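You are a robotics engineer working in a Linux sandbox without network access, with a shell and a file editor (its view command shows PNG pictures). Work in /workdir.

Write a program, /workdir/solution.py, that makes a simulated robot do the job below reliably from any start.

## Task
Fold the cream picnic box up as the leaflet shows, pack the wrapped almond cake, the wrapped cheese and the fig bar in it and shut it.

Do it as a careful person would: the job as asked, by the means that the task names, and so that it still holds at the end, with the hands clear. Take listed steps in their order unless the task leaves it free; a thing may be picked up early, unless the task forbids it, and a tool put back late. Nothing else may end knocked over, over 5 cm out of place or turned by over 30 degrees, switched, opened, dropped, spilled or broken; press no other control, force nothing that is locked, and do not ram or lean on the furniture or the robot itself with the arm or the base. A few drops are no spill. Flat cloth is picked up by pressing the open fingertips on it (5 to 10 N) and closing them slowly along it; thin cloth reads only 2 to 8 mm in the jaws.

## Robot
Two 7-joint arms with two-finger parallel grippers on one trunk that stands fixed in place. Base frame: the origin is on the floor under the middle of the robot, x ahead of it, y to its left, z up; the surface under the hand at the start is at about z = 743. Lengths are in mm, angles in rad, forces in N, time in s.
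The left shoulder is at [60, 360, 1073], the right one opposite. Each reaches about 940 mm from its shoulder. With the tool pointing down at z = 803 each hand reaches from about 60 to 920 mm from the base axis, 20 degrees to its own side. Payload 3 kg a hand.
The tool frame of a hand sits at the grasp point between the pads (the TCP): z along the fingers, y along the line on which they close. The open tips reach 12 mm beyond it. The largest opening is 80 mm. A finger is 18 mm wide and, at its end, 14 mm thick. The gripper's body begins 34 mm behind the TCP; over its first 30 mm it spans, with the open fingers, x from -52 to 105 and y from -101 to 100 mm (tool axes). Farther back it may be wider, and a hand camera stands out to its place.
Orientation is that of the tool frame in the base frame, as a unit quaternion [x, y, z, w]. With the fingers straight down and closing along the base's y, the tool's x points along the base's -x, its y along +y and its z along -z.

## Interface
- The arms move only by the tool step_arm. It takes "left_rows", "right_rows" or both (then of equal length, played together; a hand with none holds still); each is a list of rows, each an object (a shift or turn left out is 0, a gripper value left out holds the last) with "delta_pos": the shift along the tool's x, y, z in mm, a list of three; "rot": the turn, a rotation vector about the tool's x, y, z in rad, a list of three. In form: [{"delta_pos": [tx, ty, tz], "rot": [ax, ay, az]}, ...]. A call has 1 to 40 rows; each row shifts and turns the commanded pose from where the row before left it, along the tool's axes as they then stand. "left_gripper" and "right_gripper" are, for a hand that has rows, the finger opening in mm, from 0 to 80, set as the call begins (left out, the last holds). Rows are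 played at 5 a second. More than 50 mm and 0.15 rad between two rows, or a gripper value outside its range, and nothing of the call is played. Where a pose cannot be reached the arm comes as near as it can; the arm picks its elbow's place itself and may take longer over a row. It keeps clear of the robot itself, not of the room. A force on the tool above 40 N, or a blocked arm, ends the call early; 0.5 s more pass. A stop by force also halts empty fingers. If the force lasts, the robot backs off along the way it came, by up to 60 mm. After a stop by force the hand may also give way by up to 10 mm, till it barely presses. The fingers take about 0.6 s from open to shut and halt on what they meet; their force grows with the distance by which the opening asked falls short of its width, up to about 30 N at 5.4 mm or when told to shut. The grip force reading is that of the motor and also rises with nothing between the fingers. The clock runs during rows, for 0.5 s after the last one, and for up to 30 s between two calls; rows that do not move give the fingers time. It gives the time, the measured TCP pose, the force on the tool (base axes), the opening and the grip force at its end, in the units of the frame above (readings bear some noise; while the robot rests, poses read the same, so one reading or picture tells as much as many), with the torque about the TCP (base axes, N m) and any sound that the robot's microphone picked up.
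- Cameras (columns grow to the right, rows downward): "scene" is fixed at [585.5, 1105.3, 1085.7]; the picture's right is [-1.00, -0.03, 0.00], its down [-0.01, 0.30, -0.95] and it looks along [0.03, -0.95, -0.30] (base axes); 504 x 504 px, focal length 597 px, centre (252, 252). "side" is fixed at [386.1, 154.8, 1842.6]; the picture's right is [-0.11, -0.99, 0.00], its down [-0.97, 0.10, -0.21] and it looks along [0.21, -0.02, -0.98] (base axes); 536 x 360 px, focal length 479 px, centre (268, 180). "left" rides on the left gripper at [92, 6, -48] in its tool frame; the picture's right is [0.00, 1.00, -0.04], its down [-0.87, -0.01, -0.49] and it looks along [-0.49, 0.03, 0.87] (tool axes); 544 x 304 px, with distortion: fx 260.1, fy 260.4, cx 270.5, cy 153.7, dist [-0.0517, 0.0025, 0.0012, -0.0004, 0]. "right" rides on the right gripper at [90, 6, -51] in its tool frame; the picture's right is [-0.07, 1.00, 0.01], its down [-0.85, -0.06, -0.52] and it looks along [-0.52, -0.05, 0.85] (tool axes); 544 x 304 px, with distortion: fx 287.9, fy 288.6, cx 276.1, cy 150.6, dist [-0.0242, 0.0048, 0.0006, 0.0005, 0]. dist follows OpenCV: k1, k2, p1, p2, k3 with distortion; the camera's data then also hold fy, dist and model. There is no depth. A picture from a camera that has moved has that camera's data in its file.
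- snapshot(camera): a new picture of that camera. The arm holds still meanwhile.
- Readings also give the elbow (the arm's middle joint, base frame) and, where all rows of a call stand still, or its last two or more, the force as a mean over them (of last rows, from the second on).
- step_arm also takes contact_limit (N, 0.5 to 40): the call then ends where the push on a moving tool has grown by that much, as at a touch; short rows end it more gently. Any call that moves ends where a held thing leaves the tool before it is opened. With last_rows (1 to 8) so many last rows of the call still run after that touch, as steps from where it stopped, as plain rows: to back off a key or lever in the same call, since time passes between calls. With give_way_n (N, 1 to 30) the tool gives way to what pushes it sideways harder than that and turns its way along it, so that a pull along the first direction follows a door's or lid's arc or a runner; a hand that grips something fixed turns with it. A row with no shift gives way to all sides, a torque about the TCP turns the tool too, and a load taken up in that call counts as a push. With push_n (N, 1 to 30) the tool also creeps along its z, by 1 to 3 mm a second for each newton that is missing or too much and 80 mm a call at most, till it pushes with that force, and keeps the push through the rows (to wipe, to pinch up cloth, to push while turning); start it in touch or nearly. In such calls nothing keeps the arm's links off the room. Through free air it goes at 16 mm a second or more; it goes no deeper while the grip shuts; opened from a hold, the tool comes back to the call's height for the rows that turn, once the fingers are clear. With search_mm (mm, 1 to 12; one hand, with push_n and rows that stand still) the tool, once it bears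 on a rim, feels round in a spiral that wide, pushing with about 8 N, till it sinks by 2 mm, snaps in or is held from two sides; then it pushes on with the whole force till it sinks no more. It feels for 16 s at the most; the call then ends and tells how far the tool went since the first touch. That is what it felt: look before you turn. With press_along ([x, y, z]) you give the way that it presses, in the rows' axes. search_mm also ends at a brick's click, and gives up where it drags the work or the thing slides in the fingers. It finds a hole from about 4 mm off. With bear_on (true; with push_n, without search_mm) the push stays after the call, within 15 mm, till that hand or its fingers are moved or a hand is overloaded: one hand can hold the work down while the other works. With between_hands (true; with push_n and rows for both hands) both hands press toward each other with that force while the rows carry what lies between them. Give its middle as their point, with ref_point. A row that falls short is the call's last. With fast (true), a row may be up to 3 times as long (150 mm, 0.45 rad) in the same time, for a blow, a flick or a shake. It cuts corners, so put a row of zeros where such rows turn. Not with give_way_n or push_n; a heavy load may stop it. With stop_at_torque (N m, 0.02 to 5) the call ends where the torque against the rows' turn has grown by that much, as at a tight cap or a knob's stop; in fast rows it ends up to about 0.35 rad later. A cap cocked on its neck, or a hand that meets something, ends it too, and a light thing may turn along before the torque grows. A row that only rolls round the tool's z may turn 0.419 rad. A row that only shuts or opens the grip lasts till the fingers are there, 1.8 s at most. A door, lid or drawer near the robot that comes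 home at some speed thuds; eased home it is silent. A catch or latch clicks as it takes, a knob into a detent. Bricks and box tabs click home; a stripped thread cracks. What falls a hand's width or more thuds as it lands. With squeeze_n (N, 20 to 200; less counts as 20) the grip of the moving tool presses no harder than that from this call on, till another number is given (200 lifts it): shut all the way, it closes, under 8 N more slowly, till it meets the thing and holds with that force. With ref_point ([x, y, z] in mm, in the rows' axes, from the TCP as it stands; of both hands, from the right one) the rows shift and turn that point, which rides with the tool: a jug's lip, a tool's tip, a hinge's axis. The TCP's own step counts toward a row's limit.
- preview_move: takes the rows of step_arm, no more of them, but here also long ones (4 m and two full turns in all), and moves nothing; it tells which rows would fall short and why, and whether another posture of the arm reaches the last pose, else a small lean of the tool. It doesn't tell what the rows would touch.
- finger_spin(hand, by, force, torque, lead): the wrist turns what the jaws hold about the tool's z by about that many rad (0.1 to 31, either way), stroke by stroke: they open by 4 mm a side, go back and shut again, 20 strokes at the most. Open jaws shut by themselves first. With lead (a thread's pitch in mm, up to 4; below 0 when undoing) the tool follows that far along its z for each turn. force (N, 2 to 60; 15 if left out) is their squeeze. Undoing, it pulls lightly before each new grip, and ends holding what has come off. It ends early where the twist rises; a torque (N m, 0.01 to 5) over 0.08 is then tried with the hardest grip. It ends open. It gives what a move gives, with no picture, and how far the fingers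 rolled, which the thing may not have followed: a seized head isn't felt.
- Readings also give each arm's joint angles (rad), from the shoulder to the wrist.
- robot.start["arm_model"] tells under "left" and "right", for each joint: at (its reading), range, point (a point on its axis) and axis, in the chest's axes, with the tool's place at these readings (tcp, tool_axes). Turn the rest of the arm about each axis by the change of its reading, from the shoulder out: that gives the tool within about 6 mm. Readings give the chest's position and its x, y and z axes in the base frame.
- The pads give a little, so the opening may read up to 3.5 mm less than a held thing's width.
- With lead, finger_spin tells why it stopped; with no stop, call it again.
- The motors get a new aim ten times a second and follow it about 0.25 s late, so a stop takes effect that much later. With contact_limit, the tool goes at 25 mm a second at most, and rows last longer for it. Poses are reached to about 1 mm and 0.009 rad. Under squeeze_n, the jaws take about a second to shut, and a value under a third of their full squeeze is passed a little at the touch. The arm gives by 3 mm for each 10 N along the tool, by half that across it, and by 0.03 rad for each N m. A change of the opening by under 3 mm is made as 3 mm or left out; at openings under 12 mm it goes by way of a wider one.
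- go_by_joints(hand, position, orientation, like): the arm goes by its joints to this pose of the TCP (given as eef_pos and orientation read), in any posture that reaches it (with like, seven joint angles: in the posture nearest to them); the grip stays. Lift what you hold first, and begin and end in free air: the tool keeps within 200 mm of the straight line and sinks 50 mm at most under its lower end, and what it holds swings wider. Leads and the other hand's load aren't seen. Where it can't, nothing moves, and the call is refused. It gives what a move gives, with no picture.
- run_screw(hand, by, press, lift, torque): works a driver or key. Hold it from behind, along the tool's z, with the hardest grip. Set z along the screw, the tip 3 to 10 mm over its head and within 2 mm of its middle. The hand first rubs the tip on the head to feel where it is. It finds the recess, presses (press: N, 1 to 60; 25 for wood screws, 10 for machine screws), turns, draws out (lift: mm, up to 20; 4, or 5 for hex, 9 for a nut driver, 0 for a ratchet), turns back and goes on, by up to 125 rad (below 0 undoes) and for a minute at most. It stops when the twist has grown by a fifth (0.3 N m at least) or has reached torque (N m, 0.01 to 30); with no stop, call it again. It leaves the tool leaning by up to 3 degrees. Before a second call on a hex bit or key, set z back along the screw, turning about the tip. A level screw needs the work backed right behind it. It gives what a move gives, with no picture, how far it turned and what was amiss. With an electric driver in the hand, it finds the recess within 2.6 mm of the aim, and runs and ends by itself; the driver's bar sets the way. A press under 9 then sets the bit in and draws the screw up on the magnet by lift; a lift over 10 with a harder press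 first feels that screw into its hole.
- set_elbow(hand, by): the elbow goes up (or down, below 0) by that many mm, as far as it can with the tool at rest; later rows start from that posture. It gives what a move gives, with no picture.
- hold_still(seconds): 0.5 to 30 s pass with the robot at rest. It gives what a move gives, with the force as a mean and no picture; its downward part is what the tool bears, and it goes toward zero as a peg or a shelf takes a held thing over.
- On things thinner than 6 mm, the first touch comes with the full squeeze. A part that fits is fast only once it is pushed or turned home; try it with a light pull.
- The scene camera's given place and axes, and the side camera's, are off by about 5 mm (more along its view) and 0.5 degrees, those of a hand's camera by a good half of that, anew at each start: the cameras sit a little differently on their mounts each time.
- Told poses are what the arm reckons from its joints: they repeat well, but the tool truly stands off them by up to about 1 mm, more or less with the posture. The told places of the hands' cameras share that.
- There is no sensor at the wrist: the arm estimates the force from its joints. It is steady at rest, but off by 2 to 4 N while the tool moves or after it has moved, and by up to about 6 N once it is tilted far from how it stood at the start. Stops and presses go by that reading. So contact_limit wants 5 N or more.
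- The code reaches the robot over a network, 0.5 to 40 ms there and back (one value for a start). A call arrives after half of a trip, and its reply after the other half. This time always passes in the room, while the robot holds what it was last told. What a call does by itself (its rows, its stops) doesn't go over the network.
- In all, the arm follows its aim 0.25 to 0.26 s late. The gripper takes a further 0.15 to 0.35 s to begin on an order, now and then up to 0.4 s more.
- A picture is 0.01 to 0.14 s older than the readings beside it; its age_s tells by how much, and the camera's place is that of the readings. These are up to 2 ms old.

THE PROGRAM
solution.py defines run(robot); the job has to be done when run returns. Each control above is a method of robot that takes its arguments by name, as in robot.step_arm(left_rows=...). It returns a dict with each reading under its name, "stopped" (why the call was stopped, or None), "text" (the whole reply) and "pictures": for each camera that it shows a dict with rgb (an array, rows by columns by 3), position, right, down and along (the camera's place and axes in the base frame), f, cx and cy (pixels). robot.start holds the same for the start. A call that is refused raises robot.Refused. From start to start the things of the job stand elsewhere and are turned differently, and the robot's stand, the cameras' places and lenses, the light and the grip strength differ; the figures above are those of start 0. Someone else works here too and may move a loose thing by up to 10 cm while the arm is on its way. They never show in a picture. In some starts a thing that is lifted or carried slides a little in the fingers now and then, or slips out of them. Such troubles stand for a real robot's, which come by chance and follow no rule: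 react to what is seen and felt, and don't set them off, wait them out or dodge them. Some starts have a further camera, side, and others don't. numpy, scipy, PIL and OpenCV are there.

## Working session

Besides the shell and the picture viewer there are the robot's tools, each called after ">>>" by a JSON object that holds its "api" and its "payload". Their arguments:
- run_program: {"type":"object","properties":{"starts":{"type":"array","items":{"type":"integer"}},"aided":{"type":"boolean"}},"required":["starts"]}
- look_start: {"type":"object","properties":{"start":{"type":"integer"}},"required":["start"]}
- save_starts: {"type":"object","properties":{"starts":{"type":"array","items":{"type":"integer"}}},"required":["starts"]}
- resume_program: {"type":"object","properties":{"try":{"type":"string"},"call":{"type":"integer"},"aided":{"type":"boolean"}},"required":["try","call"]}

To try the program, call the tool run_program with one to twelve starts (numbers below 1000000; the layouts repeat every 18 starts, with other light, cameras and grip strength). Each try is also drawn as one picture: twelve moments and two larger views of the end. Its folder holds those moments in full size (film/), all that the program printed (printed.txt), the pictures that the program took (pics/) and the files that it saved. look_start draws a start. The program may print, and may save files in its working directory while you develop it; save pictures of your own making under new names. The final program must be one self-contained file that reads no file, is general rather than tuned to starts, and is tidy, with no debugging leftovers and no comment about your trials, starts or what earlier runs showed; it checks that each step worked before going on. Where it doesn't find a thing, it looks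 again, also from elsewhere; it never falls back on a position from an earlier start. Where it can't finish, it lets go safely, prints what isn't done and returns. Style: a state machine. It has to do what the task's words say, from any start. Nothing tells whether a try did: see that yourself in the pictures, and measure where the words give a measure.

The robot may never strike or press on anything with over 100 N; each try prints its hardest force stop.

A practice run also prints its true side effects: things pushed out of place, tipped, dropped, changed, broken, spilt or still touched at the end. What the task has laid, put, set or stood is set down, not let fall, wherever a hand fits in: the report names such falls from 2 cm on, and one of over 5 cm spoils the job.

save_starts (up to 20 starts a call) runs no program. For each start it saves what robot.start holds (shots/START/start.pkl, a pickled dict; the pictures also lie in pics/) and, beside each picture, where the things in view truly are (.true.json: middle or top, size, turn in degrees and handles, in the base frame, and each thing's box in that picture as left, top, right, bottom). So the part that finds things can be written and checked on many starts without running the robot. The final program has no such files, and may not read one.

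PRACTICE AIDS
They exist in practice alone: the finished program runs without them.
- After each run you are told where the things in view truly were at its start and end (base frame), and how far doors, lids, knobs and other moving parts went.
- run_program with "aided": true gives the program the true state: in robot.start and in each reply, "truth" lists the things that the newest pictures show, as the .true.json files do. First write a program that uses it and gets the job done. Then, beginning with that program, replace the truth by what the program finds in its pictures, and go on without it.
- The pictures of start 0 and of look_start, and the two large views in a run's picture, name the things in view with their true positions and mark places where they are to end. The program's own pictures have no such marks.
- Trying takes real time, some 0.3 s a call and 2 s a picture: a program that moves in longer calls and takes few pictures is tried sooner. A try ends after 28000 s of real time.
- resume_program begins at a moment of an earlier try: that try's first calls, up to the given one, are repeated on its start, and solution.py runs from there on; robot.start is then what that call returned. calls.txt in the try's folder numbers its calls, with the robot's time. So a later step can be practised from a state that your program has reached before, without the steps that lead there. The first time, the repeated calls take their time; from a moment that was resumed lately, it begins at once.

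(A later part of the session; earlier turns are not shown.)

```bash
cd /workdir && ls && wc -l src/*.py && cat src/a_head.py src/d_arms.py
```

```text
b.py
cam.py
e.sh
e1.py
ed.py
f1.py
f2.py
g1.py
g2.py
g3.py
gv.py
h1.py
kin.py
l.sh
lib0.py
lib1.py
mk.py
ortho_all.py
pics
pv.py
runs
s1.py
s2.py
s3.py
s4.py
shots
solution.py
src
start0
t.py
t1.py
t10.py
t11.py
t12.py
t2.py
t3.py
t4.py
t5.py
t6.py
t7.py
t8.py
t9.py
truth.py
tv.py
v
v1.py
v2.py
v3.py
vl.py
w1.py
x1.py
  159 src/a_head.py
  197 src/b_vision.py
   50 src/c_food.py
  175 src/d_arms.py
  466 src/e_job.py
   71 src/z_dev.py
 1118 total
"""Fold the cream picnic box, pack the three foods into it and shut it.

Lengths are in mm, angles in degrees, forces in N. The box frame has its origin on the table under the
middle of the floor panel, y toward the lid and z up. The job is the state machine in class Job.
"""
import re
from collections import Counter, namedtuple

import cv2
import numpy as np
from scipy.ndimage import gaussian_filter1d, map_coordinates
from scipy.optimize import least_squares
from scipy.spatial.transform import Rotation

LEFT, RIGHT, SCENE = "left", "right", "scene"
HANDS = (LEFT, RIGHT)
X, Y, Z = UPRIGHT = np.eye(3)
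DOWN = np.diag([-1.0, 1.0, -1.0])
TIP = (0, 0, 12)        # the middle of the fingertips, in tool axes
FINGER_HALF = 8.6       # half a fingertip's width
SHOULDER = {LEFT: np.array([60.0, 360.0]), RIGHT: np.array([60.0, -360.0])}
NOMINAL_TABLE = 743.0
DIMENSIONS = ("length", "width", "height")


class Setback(Exception):
    """A move was stopped, or a check found that a step has not worked."""


# ---------------------------------------------------------------- geometry

def sind(angle):
    return np.sin(np.radians(angle))


def cosd(angle):
    return np.cos(np.radians(angle))


def rot(axis, angle):
    return cv2.Rodrigues(np.asarray(axis, float) * np.radians(angle))[0]


def rotvec(turn):
    return Rotation.from_matrix(turn).as_rotvec()


def wrap(angle, middle=0.0, period=360.0):
    return (angle - middle + period / 2) % period + middle - period / 2


def sweep(first, last, step):
    """Even steps from first to last, none longer than step."""
    return np.linspace(first, last, int(np.ceil(abs(last - first) / step)) + 1)


class Frame:
    """An origin, a turn about the vertical, and a pitch about the frame's own x."""

    def __init__(self, origin, yaw, pitch=0.0):
        self.origin, self.yaw, self.pitch = np.array(origin, float), float(yaw), float(pitch)
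        self.axes = rot(Z, yaw) @ rot(X, pitch)

    def world(self, points):
        return self.origin + np.asarray(points, float) @ self.axes.T

    def local(self, points):
        return (np.asarray(points, float) - self.origin) @ self.axes

    def pose(self, point, turn=UPRIGHT, tool_point=TIP):
        """The TCP pose that puts tool_point at point, with the downward hand turned by turn."""
        axes = self.axes @ turn @ DOWN
        return self.world(point) - axes @ np.asarray(tool_point, float), axes

    def at(self, point):
        """This frame with its origin moved to one of its points."""
        return Frame(self.world(point), self.yaw, self.pitch)

    def swung(self, pivot, yaw=0, pitch=0):
        """This frame, turned about one of its points."""
        return Frame(self.world(pivot), self.yaw + yaw, self.pitch + pitch).at(np.negative(pivot))

    def toward(self, place, share=1.0):
        """This frame, moved by that share of the way to place = (x, y, yaw)."""
        goal = np.array([place[0], place[1], self.origin[2]])
        return Frame(self.origin + share * (goal - self.origin), self.yaw + share * (place[2] - self.yaw))


# ---------------------------------------------------------------- the box

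CARD = 3.0                                  # thickness; the creases lie half way up
SIDE_X, SIDE_DEPTH, EAR_Y = 96.5, 51.5, 98.0
WING_X, WING_DEPTH = 91.5, 43.7
FRONT_Y, TOP_Y, INNER_Y = -101.6, -152.5, -159.3
BACK_Y, LID_Y, FLAP_Y = 101.5, 152.4, 345.5
RIM_Y = -98.2                               # the middle of the doubled front wall


def cut_pattern():
    """The flat blank: {panel: (parent, point on its crease, direction away from the crease, outline)}."""
    def strip(half0, y0, half1, y1):
        return [(-half0, y0), (half0, y0), (half1, y1), (-half1, y1)]

    panels = {
        "floor": (None, None, None, strip(SIDE_X, FRONT_Y, SIDE_X, BACK_Y)),
        "front": ("floor", (0, FRONT_Y), -Y, strip(99, FRONT_Y, 99, TOP_Y)),
        "top": ("front", (0, TOP_Y), -Y, strip(95, TOP_Y, 95, INNER_Y)),
        "inner": ("top", (0, INNER_Y), -Y, strip(95, INNER_Y, 91.5, -210)),
        "back": ("floor", (0, BACK_Y), Y, strip(97, BACK_Y, 97, LID_Y)),
        "lid": ("back", (0, LID_Y), Y, strip(WING_X, LID_Y, WING_X, FLAP_Y)),
        "flap": ("lid", (0, FLAP_Y), Y, strip(88, FLAP_Y, 76, 388)),
    }
    wing = [(157, 0), (158, 9), (163, 18), (173, 28), (187, 37), (203, 45), (320, 45), (337, 0)]
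    for side, s in (("near", -1), ("far", 1)):
        x0, x1 = s * SIDE_X, s * (SIDE_X + SIDE_DEPTH)
        panels[side + " side"] = ("floor", (x0, 0), s * X, [(x0, -EAR_Y), (x1, -EAR_Y), (x1, EAR_Y), (x0, EAR_Y)])
        panels[side + " wing"] = ("lid", (s * WING_X, 0), s * X, [(s * (WING_X + r), y) for y, r in wing])
        for end, e, tip in (("front", -1, 160), ("back", 1, 155)):
            ear = [(100, EAR_Y), (146, EAR_Y), (146, tip - 20), (136, tip), (100, tip)]
            panels[f"{side} {end} ear"] = (side + " side", (0, e * EAR_Y), e * Y, [(s * x, e * y) for x, y in ear])
    return panels


PANELS = cut_pattern()


def folded(panel, points, folds):
    """Where points of a panel of the flat blank lie in the box frame, for these crease angles."""
    points = np.asarray(points, float)
    while PANELS[panel][0]:
        parent, crease, outward, _ = PANELS[panel]
        if folds.get(panel):
            pivot = np.array([*crease, CARD / 2])
            points = pivot + (points - pivot) @ rot((outward[1], -outward[0], 0), folds[panel]).T
        panel = parent
    return points


def stretched(_, points, sizes):
    """Points of a food of the usual size, moved for one that is so many percent longer, wider and higher."""
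    return np.asarray(points, float) * [1 + sizes.get(name, 0) / 100 for name in DIMENSIONS]


def along_outline(outline, spacing):
    """Points along a polygon, and the direction of the edge at each."""
    points, directions = [], []
    corners = np.asarray(outline, float)
    for a, b in zip(corners, np.roll(corners, -1, 0)):
        length = np.linalg.norm(b - a)
        count = max(1, int(length / spacing))
        points += [a + (b - a) * (i + 0.5) / count for i in range(count)]
        directions += [(b - a) / length] * count
    return np.array(points), np.array(directions)


def at_height(points, z):
    points = np.asarray(points, float)
    return np.column_stack([points, np.broadcast_to(z, len(points))])


# ---------------------------------------------------------------- the arms

class Arms:
    """The two hands, moved along lists of TCP poses (position, axes)."""
    MIDDLE_YAW = {LEFT: -65, RIGHT: 105}        # each wrist turns half a circle either way from here

    def __init__(self, robot):
        self.robot, self.reading, self.clicks = robot, dict(robot.start), 0
        self.aim = {hand: self.pose(hand) for hand in HANDS}

    def call(self, control, **arguments):
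        try:
            reply = getattr(self.robot, control)(**arguments)
        except self.robot.Refused as refusal:
            raise Setback(f"the robot refused: {refusal}")
        self.reading.update(reply)
        self.clicks += sum(line.count("click") for line in re.findall("heard:.*", reply["text"]))
        return reply

    def pose(self, hand):
        axes = Rotation.from_quat(self.reading[hand + "_orientation"]).as_matrix()
        return np.array(self.reading[hand + "_eef_pos"], float), axes

    def point(self, hand, tool_point=TIP):
        position, axes = self.pose(hand)
        return position + axes @ tool_point

    def gap(self, hand):
        return self.reading[hand + "_finger_gap"]

    def grip_force(self, hand):
        return self.reading[hand + "_gripper_force"]

    def shifted(self, hand, shift):
        position, axes = self.aim[hand]
        return position + shift, axes

    def coordinates(self, hand, pose):
        """A pose as position, lean and yaw: blended in these, the wrist never winds past its stops."""
        turn = pose[1] @ DOWN
        quaternion = Rotation.from_matrix(turn).as_quat()
        yaw = wrap(2 * np.degrees(np.arctan2(*quaternion[2:])), self.MIDDLE_YAW[hand])
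        return np.array([*pose[0], *np.degrees(rotvec(turn @ rot(Z, -yaw))[:2]), yaw])

    def plan(self, paths, step, turn):
        """The hands' poses row by row, at most step and turn apart."""
        rows, here = [], np.array([self.coordinates(hand, self.aim[hand]) for hand in paths])
        for index in range(max(map(len, paths.values()))):
            there = np.array([self.coordinates(hand, path[min(index, len(path) - 1)]) for hand, path in paths.items()])
            change = there - here
            length = max(*np.linalg.norm(change[:, :3], axis=1) / step,
                         *(np.linalg.norm(change[:, 3:5], axis=1) + abs(change[:, 5])) / turn)
            for row in np.linspace(here, there, int(length) + 2)[1:]:
                rows.append({hand: (c[:3], rot((*c[3:5], 0), 1) @ rot(Z, c[5]) @ DOWN) for hand, c in zip(paths, row)})
            here = there
        return rows

    def move(self, paths, step=40, turn=8, gap=None, roughly=False, **options):
        """Play {hand: poses}. A stop is a setback, and so is a pose out of reach unless it is only wanted roughly."""
        rows = self.plan(paths, step, turn)
        if gap is not None:
            options.update({hand + "_gripper": float(gap) for hand in paths})
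        while rows:
            batch = {hand + "_rows": [self.row_to(hand, row[hand]) for row in rows[:40]] for hand in paths}
            reply = self.call("step_arm", **batch, **options)
            stopped = reply.get("stopped")
            short = re.search(r"out of reach.*?row (\d+).*?short by ([\d.]+) mm and ([\d.]+) rad", reply["text"])
            played = 40
            if stopped or short:
                self.aim.update({hand: self.pose(hand) for hand in (HANDS if stopped else paths)})
            if stopped:
                if "held thing left" not in stopped:
                    raise Setback(stopped)
                played = int(re.search(r"row (\d+)", stopped)[1])
            elif short:
                if not roughly and (float(short[2]) > 8 or float(short[3]) > 0.06):
                    raise Setback(short[0])
                played = int(short[1])
            rows = rows[max(played, 1):]

    def row_to(self, hand, pose):
        position, axes = self.aim[hand]
        self.aim[hand] = pose
        return {"delta_pos": ((pose[0] - position) @ axes).tolist(), "rot": rotvec(axes.T @ pose[1]).tolist()}

    def go(self, hand, *poses, **options):
        self.move({hand: poses}, **options)

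    def grip(self, hand, gap):
        self.go(hand, self.aim[hand], gap=gap)

    def withdraw(self, hand, back, up=0):
        """Draw the hand back along its fingers, then raise it."""
        away = -back * self.aim[hand][1][:, 2]
        self.go(hand, self.shifted(hand, away), self.shifted(hand, away + up * Z), step=20, roughly=True)

    def touch_down(self, *hands):
        """Lower these hands in small steps until each stays behind its aim, resting on what is under it."""
        def lag(hand):
            return self.pose(hand)[0][2] - self.aim[hand][0][2]

        free_lag = {hand: lag(hand) for hand in hands}
        for _ in range(12):
            self.move({hand: [self.shifted(hand, -1.5 * Z)] for hand in hands})
            hands = [hand for hand in hands if lag(hand) - free_lag[hand] < 2]
            if not hands:
                return
        raise Setback("the table is not where it seemed")

    def wait(self, seconds):
        self.call("hold_still", seconds=seconds)


Stance = namedtuple("Stance", "x z lean up push bear finger swivel roll", defaults=(0,) * 7)


class Squeeze:
    """Both open hands, mirrored, with the flanks of their fingers on the outer edges of two opposite panels.

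    A stance places the contact at (x, z), up above the fingertips, on the finger at that y (0: on both). The hand
    leans outward, swivels about the vertical and rolls about x. It pushes inward and bears down with the given
    forces by aiming past the contact as far as the arm gives."""
    SIGN = {LEFT: 1, RIGHT: -1}

    def __init__(self, arms, frame, crease, depth, give, table_level):
        self.arms, self.frame, self.crease, self.depth, self.table_level = arms, frame, crease, depth, table_level
        self.give = np.array([[give, 0, 0.12], [0, 0, 0], [0.13, 0, 0.45]])
        self.edge = crease + depth - 0.5

    def pose(self, hand, stance, frame=None):
        s = self.SIGN[hand]
        point = (s * stance.x, stance.finger, stance.z + self.table_level[hand])
        turn = rot(Z, s * stance.swivel) @ rot(Y, s * stance.lean) @ rot(X, stance.roll)
        contact = (s * FINGER_HALF, stance.finger, TIP[2] - stance.up)
        return (frame or self.frame).pose(point - self.give @ (s * stance.push, 0, stance.bear), turn, contact)

    def go(self, *stances, **options):
        self.arms.move({hand: [self.pose(hand, stance) for stance in stances] for hand in HANDS}, **options)

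    def carry(self, stance, frames):
        self.arms.move({hand: [self.pose(hand, stance, frame) for frame in frames] for hand in HANDS}, step=10, turn=2.5)
        self.frame = frames[-1]

    def contact(self, hand, up=0):
        return self.frame.local(self.arms.point(hand, (self.SIGN[hand] * FINGER_HALF, 0, TIP[2] - up)))

    def span(self, up=0):
        return self.contact(LEFT, up)[0] - self.contact(RIGHT, up)[0]

    def outside(self, angle, reach):
        """(x, z) on the outer face of a panel folded by angle, that far from its crease."""
        return (self.crease + reach * cosd(angle) + CARD / 2 * sind(angle),
                CARD / 2 + reach * sind(angle) - CARD / 2 * cosd(angle))

    def buckling(self, angle, lean, moment, most):
        """The stance that pushes a panel's edge toward its crease hard enough to bend it."""
        x, z = self.outside(angle, self.depth)
        return Stance(x, z, min(lean, 0), 12, min(most, moment / (z - CARD / 2) + 5 * cosd(angle)), 5 * sind(angle))

    def pushing(self, angle, up, moment, share=1.0):
        """The stance that pushes a steep panel over: by its edge, and past upright with the tips on its face."""
        if angle <= 90:
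            push = moment / self.depth / sind(angle) + 2 * cosd(angle)
            return Stance(*self.outside(angle, self.depth), 0, up, share * push, share * 2)
        force = moment / (self.depth - up)
        return Stance(*self.outside(angle, self.depth - up), min(20, 0.8 * (angle - 90)), 0,
                      share * (force * sind(angle) + 2 * cosd(angle)), share * (2 * sind(angle) - force * cosd(angle)))

    def overfold(self, top, end, up, moment):
        """Push both panels over to top, let the creases set, and ease back to end."""
        self.go(*[self.pushing(a, up, moment) for a in sweep(66, top, 4)])
        self.arms.wait(4)
        self.go(*[self.pushing(a, up, moment, max(0, 1 - (top - a) / 35)) for a in sweep(top, end, 8)])
```

```bash
cd /workdir && cat src/e_job.py
```

```text
# ---------------------------------------------------------------- the job

TRAY_PLACE = (525, 305, 3)      # (x, y, yaw) at which both arms reach all round the tray
LID_PLACE = (575, 150, 32)      # the same for the lid
SIDES = ("near side", "far side")
SLOTS = {FIG_BAR: (0, -44, 0), CAKE: (-34, 32, 90), CHEESE: (38, 32, 90)}      # (x, y, yaw) in the tray
WINGS = ("near wing", "far wing")
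RIM_TURN = rot(Z, 180)          # the right hand across the front wall, its camera away from the robot


Food = namedtuple("Food", "name frame size")


def require(condition, complaint):
    if not condition:
        raise Setback(complaint)


class Job:
    """The state machine: each state is a method that checks its own result and names the next state."""

    def __init__(self, robot):
        self.arms = Arms(robot)
        self.mounts = {camera: np.zeros(6) for camera in (*HANDS, SCENE)}
        self.lens = {}
        for hand in HANDS:
            picture, (position, axes) = robot.start["pictures"][hand], self.arms.pose(hand)
            self.lens[hand] = (picture["position"] - position) @ axes, picture["along"] @ axes
        self.table_level = {hand: 0.0 for hand in HANDS}
        self.box, self.folds, self.blank_views, self.casts = None, {}, [], {}
        self.food, self.packed = None, {}
        self.state = "find_blank"

    def run(self):
        while self.state != "done":
            self.state = getattr(self, self.state)()

    # ---- looking

    def view(self, camera):
        return View(camera, self.arms.call("snapshot", camera=camera)["pictures"][camera], self.mounts)

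    def viewpoint(self, hand, target, yaw, distance, slant=35):
        """The pose in which a hand's camera looks at target from that distance, slant off the vertical."""
        place, along = self.lens[hand]
        axes = rot(Z, yaw) @ rot(Y, np.degrees(np.arccos(along[2])) - slant) @ DOWN
        return target - axes @ (place + distance * along), axes

    def survey(self, left, right, slant=43):
        """Pictures of the box from all cameras; each hand looks at (a point of the box, from that yaw)."""
        self.arms.move({hand: [self.viewpoint(hand, self.box.world(point), yaw, 330, slant)]
                        for hand, (point, yaw) in zip(HANDS, (left, right))}, gap=80, roughly=True)
        return [self.view(camera) for camera in self.mounts]

    def sight(self, views, loose=(), **options):
        sighting = Sighting(views, BOX, self.box, self.folds, loose, **options)
        require(sighting.agreement() > 0.5, "the box does not look as expected")
        self.box, self.folds = sighting.frame, sighting.values
        return sighting

    def inspect_tray(self, *loose):
        return self.sight(self.survey(((0, 60, 0), self.box.yaw - 90), ((0, -60, 0), self.box.yaw + 90)), loose)

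    def inspect_lid(self, *loose):
        return self.sight(self.survey(((0, 220, 60), self.box.yaw - 130), ((0, 60, 30), self.box.yaw + 70)), loose)

    # ---- the flat blank

    def find_blank(self):
        scene = self.view(SCENE)
        self.box = scan_for_box(scene, Frame((570, 190, NOMINAL_TABLE), 0), {}, 240, 88)
        self.sight([scene])
        views = self.survey(((0, 110, 0), -90), ((0, -20, 0), 90))
        views += self.survey(((0, 200, 0), -15), ((0, -90, 0), 15), slant=30)
        self.sight(views, height_doubt=10, calibrate=True, reaches=(30, 12, 6, 3))
        self.blank_views = views
        self.casts = {camera: card_cast([v for v in views if v.camera == camera], self.box) for camera in self.mounts}
        return "fold_sides" if self.room_between_arms() > 5 else "turn_blank"

    def room_between_arms(self):
        """The angle by which the near side lies to the right of the left arm when that reaches for the far side."""
        x, y = self.box.world((SIDE_X + SIDE_DEPTH, 0, 0))[:2] - SHOULDER[LEFT]
        return self.box.yaw - np.degrees(np.arctan2(y, x))

    def turn_blank(self):
        """Push the lid's end of the blank toward the robot, so that it swings round its other end."""
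        squeeze = Squeeze(self.arms, self.box.at((0, 225, 0)), WING_X, WING_DEPTH, 0, self.table_level)
        beside = Stance(squeeze.edge + 8, 5, -12)
        self.arms.go(RIGHT, self.arms.shifted(RIGHT, -120 * Y), roughly=True)
        self.arms.go(LEFT, squeeze.pose(LEFT, beside._replace(x=60, z=120)), squeeze.pose(LEFT, beside._replace(z=40)), gap=0)
        self.arms.go(LEFT, squeeze.pose(LEFT, beside), step=6)
        self.arms.touch_down(LEFT)
        beside = beside._replace(z=squeeze.contact(LEFT)[2] + 0.9)
        self.arms.go(LEFT, squeeze.pose(LEFT, beside._replace(z=beside.z + 1)))
        turns = sweep(0, 15 - self.room_between_arms(), 1)
        self.arms.go(LEFT, *[squeeze.pose(LEFT, beside, squeeze.frame.swung((0, -370, 0), yaw=a)) for a in turns])
        self.arms.withdraw(LEFT, 40, 100)
        return "find_blank"

    def fold_sides(self):
        squeeze = Squeeze(self.arms, self.box, SIDE_X, SIDE_DEPTH, 0.527, self.table_level)
        edge = squeeze.edge
        beside = Stance(edge + 6, 4, -2.5)
        self.arms.move({LEFT: [self.box.pose((100, 200, 200))], RIGHT: [self.box.pose((-170, -90, 60))]}, roughly=True)
        self.arms.go(RIGHT, squeeze.pose(RIGHT, beside._replace(z=20)), step=20)
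        self.arms.go(LEFT, self.box.pose((130, 0, 140)), squeeze.pose(LEFT, beside._replace(z=20)), step=25)
        self.probe("hover", [self.view(SCENE)])
        squeeze.go(beside, step=5)
        self.arms.touch_down(*HANDS)
        levels = [squeeze.contact(hand)[2] for hand in HANDS]
        self.table_level.update(zip(HANDS, levels - np.mean(levels)))
        squeeze.frame = self.box = self.box.at((0, 0, np.mean(levels)))
        squeeze.go(beside._replace(z=1.5), step=1.5)
        squeeze.frame = self.sight(self.blank_views, calibrate=True, reaches=(6, 3)).frame
        held = Stance(edge, 6, -2.5, push=6)
        squeeze.go(beside._replace(z=0.5), Stance(edge + 0.5, 0.5, -2.5), held._replace(z=0.9), held, step=1.5)
        squeeze.carry(held, [self.box.toward(TRAY_PLACE, share) for share in sweep(0, 1, 0.1)])
        self.box = squeeze.frame
        self.probe("carried", [self.view(SCENE)])
        # The edges walk up the fingers: the blank hangs on one finger of each hand while the other takes hold deeper.
        squeeze.go(Stance(edge, 6, -2.5, push=7, finger=42, swivel=3),
                   Stance(edge, 28, -2.5, push=7, finger=42, swivel=3, roll=15),
                   Stance(edge, 28, -2.5, push=7, finger=42, roll=15),
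                   Stance(edge, 20, -2.5, up=14, push=8, finger=-42, swivel=-3, roll=15),
                   Stance(edge, 28, -2.5, up=14, push=8, finger=-42, swivel=-3, roll=-7),
                   Stance(edge, 28, -2.5, up=14, push=8, finger=-42, roll=-7),
                   Stance(edge, 20, -8, up=12, push=9), step=4, turn=2.3)
        squeeze.go(Stance(edge, 16, -8, up=12, push=16), squeeze.buckling(18, -8, 270, 24), step=1.5)
        squeeze.go(*[squeeze.buckling(a, (a - 44) / 3, min(330, 15 * a), 24) for a in sweep(20, 62, 3)])
        squeeze.overfold(130, 62, 13, 300)
        squeeze.go(Stance(135, 35), Stance(140, 130))
        self.folds.update(dict.fromkeys(SIDES, 76))
        self.inspect_tray(*SIDES)
        return "fold_back_ears"

    # ---- the tray

    def side_grip(self, sign, y, tilt, reach=27, lift=0, lean=10):
        """The pose that pinches the far (sign 1) or the near side wall, the camera over the tray."""
        wall = rot(Y, sign * lean)
        point = (sign * SIDE_X, y, CARD / 2 + lift) + wall @ (0, 0, reach)
        return self.box.pose(point, wall @ rot(X, -tilt) @ rot(Z, -90 * sign))

    def pinch(self, hand, approach, grip, gap=40):
        self.arms.go(hand, approach, gap=gap)
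        self.arms.go(hand, grip, step=15)
        self.arms.grip(hand, 0)
        require(self.holds_card(hand), f"the {hand} hand has missed the card")

    def holds_card(self, hand):
        return 0.8 < self.arms.gap(hand) < 14

    def fold_ear(self, hand, sign, end, top):
        """Sweep an ear inward past square with the shut fingers, and let its crease set."""
        def behind(angle, height=30):
            x, y = 15 * cosd(angle) - 36 * sind(angle), 36 * cosd(angle) + 15 * sind(angle)
            return self.box.pose((sign * (SIDE_X + 6.5 + x), end * (EAR_Y + y), height), rot(X, -10 * end) @ rot(Z, -90 * end))

        self.arms.go(hand, behind(-25, 90), gap=0)
        self.arms.go(hand, *[behind(a) for a in sweep(-25, top, 8)], step=20)
        self.arms.wait(4)
        self.arms.go(hand, *[behind(a) for a in sweep(top, 50, 18)], behind(50, 100), step=20)

    def fold_back_ears(self):
        self.pinch(RIGHT, self.side_grip(-1, -60, -10, 110), self.side_grip(-1, -60, -10))
        self.fold_ear(LEFT, 1, 1, 165)
        self.fold_ear(LEFT, -1, 1, 157)
        self.arms.grip(RIGHT, 40)
        self.arms.withdraw(RIGHT, 40, 60)
        self.folds.update({"near back ear": 93, "far back ear": 93})
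        self.inspect_tray(*SIDES)
        return "fold_front_ears"

    def far_grip(self, **changes):
        return self.side_grip(1, 60, 15, **changes)

    def fold_front_ears(self):
        self.pinch(LEFT, self.far_grip(reach=110), self.far_grip())
        self.fold_ear(RIGHT, -1, -1, 125)
        self.fold_ear(RIGHT, 1, -1, 125)
        self.folds.update({"near front ear": 70, "far front ear": 70})
        self.inspect_front(*SIDES)
        return "raise_front"

    def inspect_front(self, *loose):
        """Look at the front of the tray while the left hand holds it."""
        views = []
        for yaw in (90, 20):
            self.arms.go(RIGHT, self.viewpoint(RIGHT, self.box.world((-20, -110, 30)), self.box.yaw + yaw, 290, 40),
                         gap=80, roughly=True)
            views.append(self.view(RIGHT))
        return self.sight(views + [self.view(SCENE)], loose)

    def raise_front(self):
        def pad(y, z):
            return self.box.pose((55, y, z), rot(X, 25), (0, -22, -4))

        def under(angle, reach):
            return pad(*folded("front", (0, FRONT_Y - reach, 0), {"front": angle})[1:])

        self.arms.go(RIGHT, pad(-226, 100), gap=44)
        self.arms.go(LEFT, self.far_grip(lift=32), step=6)
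        self.arms.go(RIGHT, pad(-226, 26), step=12)
        self.arms.go(RIGHT, pad(-211, 26), step=5)
        self.arms.move({LEFT: [self.far_grip(lift=lift) for lift in np.linspace(32, 0, 8)],
                        RIGHT: [under(a, 109) for a in np.linspace(14, 22, 8)]})
        self.arms.go(RIGHT, *[under(a, 107) for a in sweep(25, 92, 4)])
        self.arms.wait(3)
        self.arms.go(RIGHT, *[under(a, 108) for a in sweep(88, 46, 6)], pad(-190, 76), pad(-200, 130))
        self.folds.update(front=48)
        self.inspect_front("front", "top")
        return "roll_front"

    def roll_front(self):
        """Push the front wall up and roll it over, one finger keeping the near side wall upright."""
        def straddle(x, y, z, tilt):
            return self.box.pose((x + 80 * sind(40) * cosd(tilt), y, z), rot(Z, 40) @ rot(X, -tilt), (-FINGER_HALF, -40, 12))

        def rising(angle):
            return straddle(-128, -110 - 109 * cosd(angle), 109 * sind(angle) - 14, np.interp(angle, (50, 80), (20, 37)))

        def rolling(angle):
            reach = np.interp(angle, (50, 95), (43, 55))
            _, y, z = folded("top", (0, TOP_Y - reach, 0), {"front": 90, "top": angle})
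            return straddle(-99.3, y, z, max(2, np.degrees(np.arcsin((z - 46) / 80))))

        self.arms.move({LEFT: [self.far_grip(lean=1)],
                        RIGHT: [straddle(-128, -205, 150, 20), straddle(-128, -205, 66, 20)]}, step=25)
        self.arms.go(RIGHT, *[rising(a) for a in sweep(50, 90, 5)], straddle(-128, -106, 95, 37))
        self.arms.go(RIGHT, straddle(-99, -104, 95, 37), step=5)
        self.arms.go(RIGHT, *[rolling(a) for a in sweep(6, 102, 6)])

        position, axes = self.arms.aim[RIGHT]
        x, y, z = self.box.local(position + axes @ (0, -46.5, 12))

        def pinning(yaw, gap=80):
            return self.box.pose((x, y, z), rot(Z, yaw), (0, -gap / 2 - 6.5, 12))

        def astride(y, z, tilt):
            return self.box.pose((x, y, z), rot(X, tilt) @ RIM_TURN)

        self.arms.go(RIGHT, *[pinning(yaw) for yaw in sweep(47, 180, 7.5)])
        for gap in np.linspace(80, y + 98, 7)[1:]:
            self.arms.go(RIGHT, pinning(180, gap), gap=gap)
        self.arms.go(RIGHT, astride(y / 2 - 57.5, 32, -6), step=3)
        self.arms.go(RIGHT, astride(-94, 24, -10), gap=30)
        return "lock_front"

    def rim_grip(self, frame, height=20):
        return frame.pose((0, RIM_Y, height), RIM_TURN)

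    def lock_front(self):
        """Pinch the rolled wall, rock the hand to drive its tabs down, and press them home with the palm."""
        x = self.box.local(self.arms.aim[RIGHT][0])[0]

        def astride(y, z, tilt):
            return self.box.pose((x, y, z), rot(X, tilt) @ RIM_TURN)

        for _ in range(3):
            self.arms.go(RIGHT, astride(-96, 17, -12), step=3, turn=3)
            self.arms.go(RIGHT, *[astride(-99, 17, -12)] * 3, gap=0)
            self.arms.go(RIGHT, astride(-97, 18, -4), astride(-97, 19, 2), turn=1.5)
            self.arms.wait(3)
            self.arms.go(RIGHT, astride(-97, 19, 9), astride(-98, 18, 0), astride(-100, 17, -7), turn=1.2)
            self.arms.grip(RIGHT, 20)
            self.arms.go(RIGHT, astride(RIM_Y, 14, 0), astride(RIM_Y, 4, 0), step=1.5)
            if self.arms.clicks >= 2:
                break
        require(self.arms.clicks >= 2, "the front wall's tabs have not clicked")
        self.arms.grip(RIGHT, 40)
        self.arms.withdraw(RIGHT, 90)
        self.arms.grip(LEFT, 40)
        self.arms.withdraw(LEFT, 40, 60)
        self.folds.update({"front": 90, "top": 81, "inner": 98, "near front ear": 90, "far front ear": 90},
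                          **dict.fromkeys(SIDES, 89))
        self.inspect_tray()
        return "fold_back"

    # ---- the lid

    def flap_grip(self, frame, back, lid, flap, reach=18):
        """The pose that pinches the lid's flap from its free edge, for these crease angles."""
        point = folded("flap", (0, FLAP_Y + reach, CARD / 2), {"back": back, "lid": lid, "flap": flap})
        return frame.pose(point, rot(X, back + lid + flap - 90))

    def fold_back(self):
        """Tip the tray so that the flap can be pinched, then fold the back wall and the flap by it."""
        def tipped(frame, share):
            return frame.at((0, 0, 15 * np.sqrt(share))).swung((0, FRONT_Y, 0), pitch=17 * share)

        def flap(*angles, **options):
            return self.flap_grip(self.box, *angles, **options)

        self.pinch(RIGHT, self.rim_grip(self.box, 90), self.rim_grip(self.box))
        start, self.box = self.box, self.box.toward(LID_PLACE)
        raised = tipped(self.box, 1)
        self.arms.go(LEFT, self.box.pose((0, 330, 260), rot(X, -45)), self.flap_grip(raised, -2.7, -2, 0, 110), gap=80)
        self.arms.go(RIGHT, *[self.rim_grip(tipped(start.toward(LID_PLACE, s), s)) for s in sweep(0, 1, 0.07) ** 2])
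        self.probe("tipped", [self.view(SCENE), self.view(LEFT)])
        self.pinch(LEFT, self.arms.aim[LEFT], self.flap_grip(raised, -2.7, -2, 0), gap=80)
        shares = sweep(1, 0, 0.07) ** 2
        self.arms.move({LEFT: [self.flap_grip(tipped(self.box, s), 15 - 15 * s, 10 - 10 * s, 0, 19 - s) for s in shares],
                        RIGHT: [self.rim_grip(tipped(self.box, s)) for s in shares]})
        self.arms.go(LEFT, *[flap(a, 15, -5, reach=19) for a in sweep(18, 86, 4)])
        self.arms.wait(3)
        self.arms.go(LEFT, *[flap(a, 10, 0) for a in sweep(85, 45, 5)], *[flap(45, 10, a) for a in sweep(5, 105, 5)])
        self.arms.wait(3)
        self.arms.go(LEFT, *[flap(45, 10, a) for a in sweep(100, 55, 5)], *[flap(a, -2, 54) for a in sweep(51, 27, 3)])
        self.arms.grip(LEFT, 60)
        self.arms.go(LEFT, flap(27, -2, 54, reach=100), step=15)
        self.arms.grip(RIGHT, 60)
        self.arms.withdraw(RIGHT, 110)
        self.folds.update(back=26, lid=-2, flap=54)
        self.inspect_lid("back", "lid", "flap")
        return "fold_wings"

    def fold_wings(self):
        middle = 254
        squeeze = Squeeze(self.arms, self.box.at((0, middle, 0)), WING_X, WING_DEPTH, 0.38, self.table_level)
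        edge = squeeze.edge
        # Swivelled, the raised finger of each hand presses the lid flat while the other comes down beside the wing.
        over = Stance(edge + 6, 18, -2.5, up=12, finger=-31, swivel=15, roll=20)
        for hand in HANDS:
            self.arms.go(hand, squeeze.pose(hand, over._replace(z=150, lean=0)), gap=60)
        squeeze.go(over._replace(z=80, lean=0), step=25)
        squeeze.go(over, step=6)
        squeeze.go(over._replace(x=edge, push=5), step=2)
        squeeze.go(over._replace(x=edge, push=5, swivel=0),
                   Stance(edge, 14, -2.5, up=12, push=5, finger=-43, swivel=-10, roll=20),
                   Stance(edge, 14, -2.5, up=12, push=5, finger=-43, swivel=-10, roll=6),
                   Stance(edge, 14, -2.5, up=12, push=6, finger=-43, roll=6),
                   Stance(edge, 16, -8, up=12, push=9, roll=2), step=4, turn=2.5)
        bent = squeeze.buckling(16, -9, 310, 22)
        squeeze.go(Stance(edge, 13, -9, up=12, push=16), bent, step=1.5)
        squeeze.go(*[bent._replace(push=push) for push in (25, 27, 27)])
        squeeze.go(*[squeeze.buckling(a, (a - 45) / 3, 310, 27) for a in (*sweep(17, 32, 1), *sweep(35, 62, 3))])
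        squeeze.overfold(150, 108, 14, 270)
        eased = squeeze.pushing(108, 14, 270, 0)
        squeeze.carry(eased, [squeeze.frame.swung((0, BACK_Y - middle, 0), pitch=a) for a in sweep(0, 22, 2.4)])
        squeeze.go(Stance(125, 30, 10), Stance(140, 130), step=15)
        self.folds.update(dict.fromkeys(WINGS, 89))
        self.inspect_lid("back", "lid", "flap", *WINGS)
        return "find_food"

    # ---- packing

    def fit_food(self, name, frame, views, **options):
        sighting = Sighting(views, food_model(name), frame, {}, DIMENSIONS, **options)
        return Food(name, sighting.frame, stretched(name, USUAL_SIZE[name], sighting.values)), sighting

    def food_grip(self, frame, height):
        """The pose with the fingers across a food, the tips that high over its underside."""
        return Frame(frame.origin, wrap(frame.yaw, 35, 180)).pose((0, 0, height))

    def find_food(self):
        name = next(name for name in SLOTS if name not in self.packed)
        table = self.box.origin[2]
        self.arms.go(LEFT, self.box.pose((100, 330, 260)))
        views = []
        for x, y, yaw in ((620, -170, 0), (600, -230, 70), (550, -380, -20), (560, 100, 60)):
            self.arms.go(RIGHT, self.viewpoint(RIGHT, np.array([x, y, table]), yaw, 420, 25), gap=80, roughly=True)
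            views.append(self.view(RIGHT))
            frame, score = spot_food(name, views, self.casts, table)
            if score > 0.75:
                break
        require(score > 0.3, f"the {name} is not to be seen")
        views = []
        for yaw in (-30, 30, 95):
            self.arms.go(RIGHT, self.viewpoint(RIGHT, frame.origin, yaw, 230), roughly=True)
            views.append(self.view(RIGHT))
        frame, score = spot_food(name, views, self.casts, table)
        food, _ = self.fit_food(name, frame, views, height_doubt=8, reaches=(16, 8, 4))
        self.arms.go(RIGHT, self.food_grip(food.frame, 100), self.food_grip(food.frame, 55))
        views.append(self.view(RIGHT))
        self.food, sighting = self.fit_food(name, food.frame, views, height_doubt=8, reaches=(12, 6, 4))
        return "pick_food"

    def steady_grip_force(self):
        forces = []
        for _ in range(3):
            self.arms.wait(0.5)
            forces.append(self.arms.grip_force(RIGHT))
        return np.mean(forces)

    def pick_food(self):
        name, frame, (_, width, _) = self.food
        self.arms.go(RIGHT, self.food_grip(frame, 35), gap=width + 11)
        self.arms.go(RIGHT, self.food_grip(frame, 7), step=5)
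        for gap in np.arange(width + 4.5, width - 7, -0.5 if name == CAKE else -0.2):
            self.arms.grip(RIGHT, gap + 4.5)
            self.arms.grip(RIGHT, gap)
            if self.arms.grip_force(RIGHT) > 1 and self.steady_grip_force() > 1.1:
                break
        self.arms.go(RIGHT, self.food_grip(frame, 19), step=4)
        self.probe("lifted", [self.view(RIGHT)])
        return "place_food"

    def place_food(self):
        x, y, yaw = SLOTS[self.food.name]
        slot = Frame(self.box.world((x, y, CARD)), self.box.yaw + yaw)
        self.arms.go(RIGHT, self.food_grip(self.food.frame, 85), slot.pose((0, 0, 92)), slot.pose((0, 0, 27)), step=20, turn=6)
        self.arms.go(RIGHT, slot.pose((0, 0, 8)), step=5)
        self.arms.grip(RIGHT, self.food.size[1] + 9)
        self.arms.withdraw(RIGHT, 110)
        self.probe("placed", [self.view(RIGHT)])
        self.packed[self.food.name] = self.food._replace(frame=slot)
        return "find_food" if len(self.packed) < len(SLOTS) else "shut_lid"

    # ---- shutting

    def shut_lid(self):
        """Swing the lid over with the left hand, tuck the flap in with the right, and press the lid home."""
        def bends(swing, flap=0):
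            back = min(90, swing - np.interp(swing, (24, 98), (-2, 8)))
            return {"back": back, "lid": swing - back, "flap": flap}

        def on_lid(swing, reach, off=0):
            return folded("lid", (0, LID_Y + reach, -off), bends(swing))

        def hooking(swing, reach=173, tilt=None):
            tilt = tilt or np.interp(swing, (24, 90, 120, 150), (58, 10, 10, 36))
            off = 20 * np.tan(np.radians(max(0, 90 - swing - tilt)))
            return self.box.pose(on_lid(swing, reach, off), rot(X, -tilt), (0, 40, 12))

        def pressing(swing, tilt=None):
            """One finger presses on the lid; without a tilt given, the other stands behind the back wall."""
            point = on_lid(swing, 70)
            tilt = tilt or np.degrees(np.arccos((BACK_Y + 2 - point[1]) / 80))
            return self.box.pose(point, rot(X, -tilt), (0, -40, 12))

        def in_front(y, z, corner=-FINGER_HALF):
            return self.box.pose((0, y, z), rot(X, 30) @ rot(Z, 90), (corner, 0, 12))

        def tucking(swing, flap):
            reach = min(30, on_lid(swing, FLAP_Y - LID_Y, -CARD / 2)[2] - 71)
            return in_front(*folded("flap", (0, FLAP_Y + reach, 0), bends(swing, flap))[1:])

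        self.inspect_lid("back", "lid")
        self.arms.go(RIGHT, in_front(-150, 110), in_front(-125, 42), gap=60)
        self.arms.go(RIGHT, in_front(FRONT_Y - 3, 42), step=8)
        self.arms.go(LEFT, self.box.pose((0, 400, 260), rot(X, -30)), hooking(17, 260), gap=80)
        self.arms.go(LEFT, hooking(17), step=20)
        self.arms.go(LEFT, *[hooking(a) for a in sweep(20, 120, 3.5)])
        self.arms.go(RIGHT, in_front(-170, 50), in_front(-190, 115), step=25)
        self.arms.go(LEFT, *[hooking(a) for a in sweep(123, 150, 3)])
        self.arms.go(LEFT, hooking(150, 95), hooking(150, 90, 27), pressing(150, 27), step=10)
        self.arms.go(LEFT, pressing(150), pressing(156), pressing(161), step=4, turn=3)
        self.arms.go(RIGHT, tucking(161, 30), step=20)
        self.arms.go(RIGHT, *[tucking(161, a) for a in sweep(36, 102, 6)])
        swings = sweep(162, 171, 1)
        self.arms.move({LEFT: [pressing(a) for a in swings], RIGHT: [tucking(a, 102) for a in swings]})
        self.arms.go(RIGHT, in_front(-110, 75), in_front(-110, 110), step=8)
        self.arms.go(LEFT, *[pressing(a) for a in sweep(172, 179, 1)])
        self.arms.go(RIGHT, in_front(-78, 95, FINGER_HALF), in_front(-78, 66, FINGER_HALF), step=10)
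        self.arms.go(RIGHT, in_front(-78, 52, FINGER_HALF), step=2)
        self.arms.wait(4)
        self.arms.withdraw(LEFT, 60, 100)
        self.arms.withdraw(RIGHT, 0, 120)
        self.folds.update(back=88, lid=92, flap=87)
        self.inspect_tray("back", "lid")
        return "done"


def run(robot):
    Job(robot).run()
```

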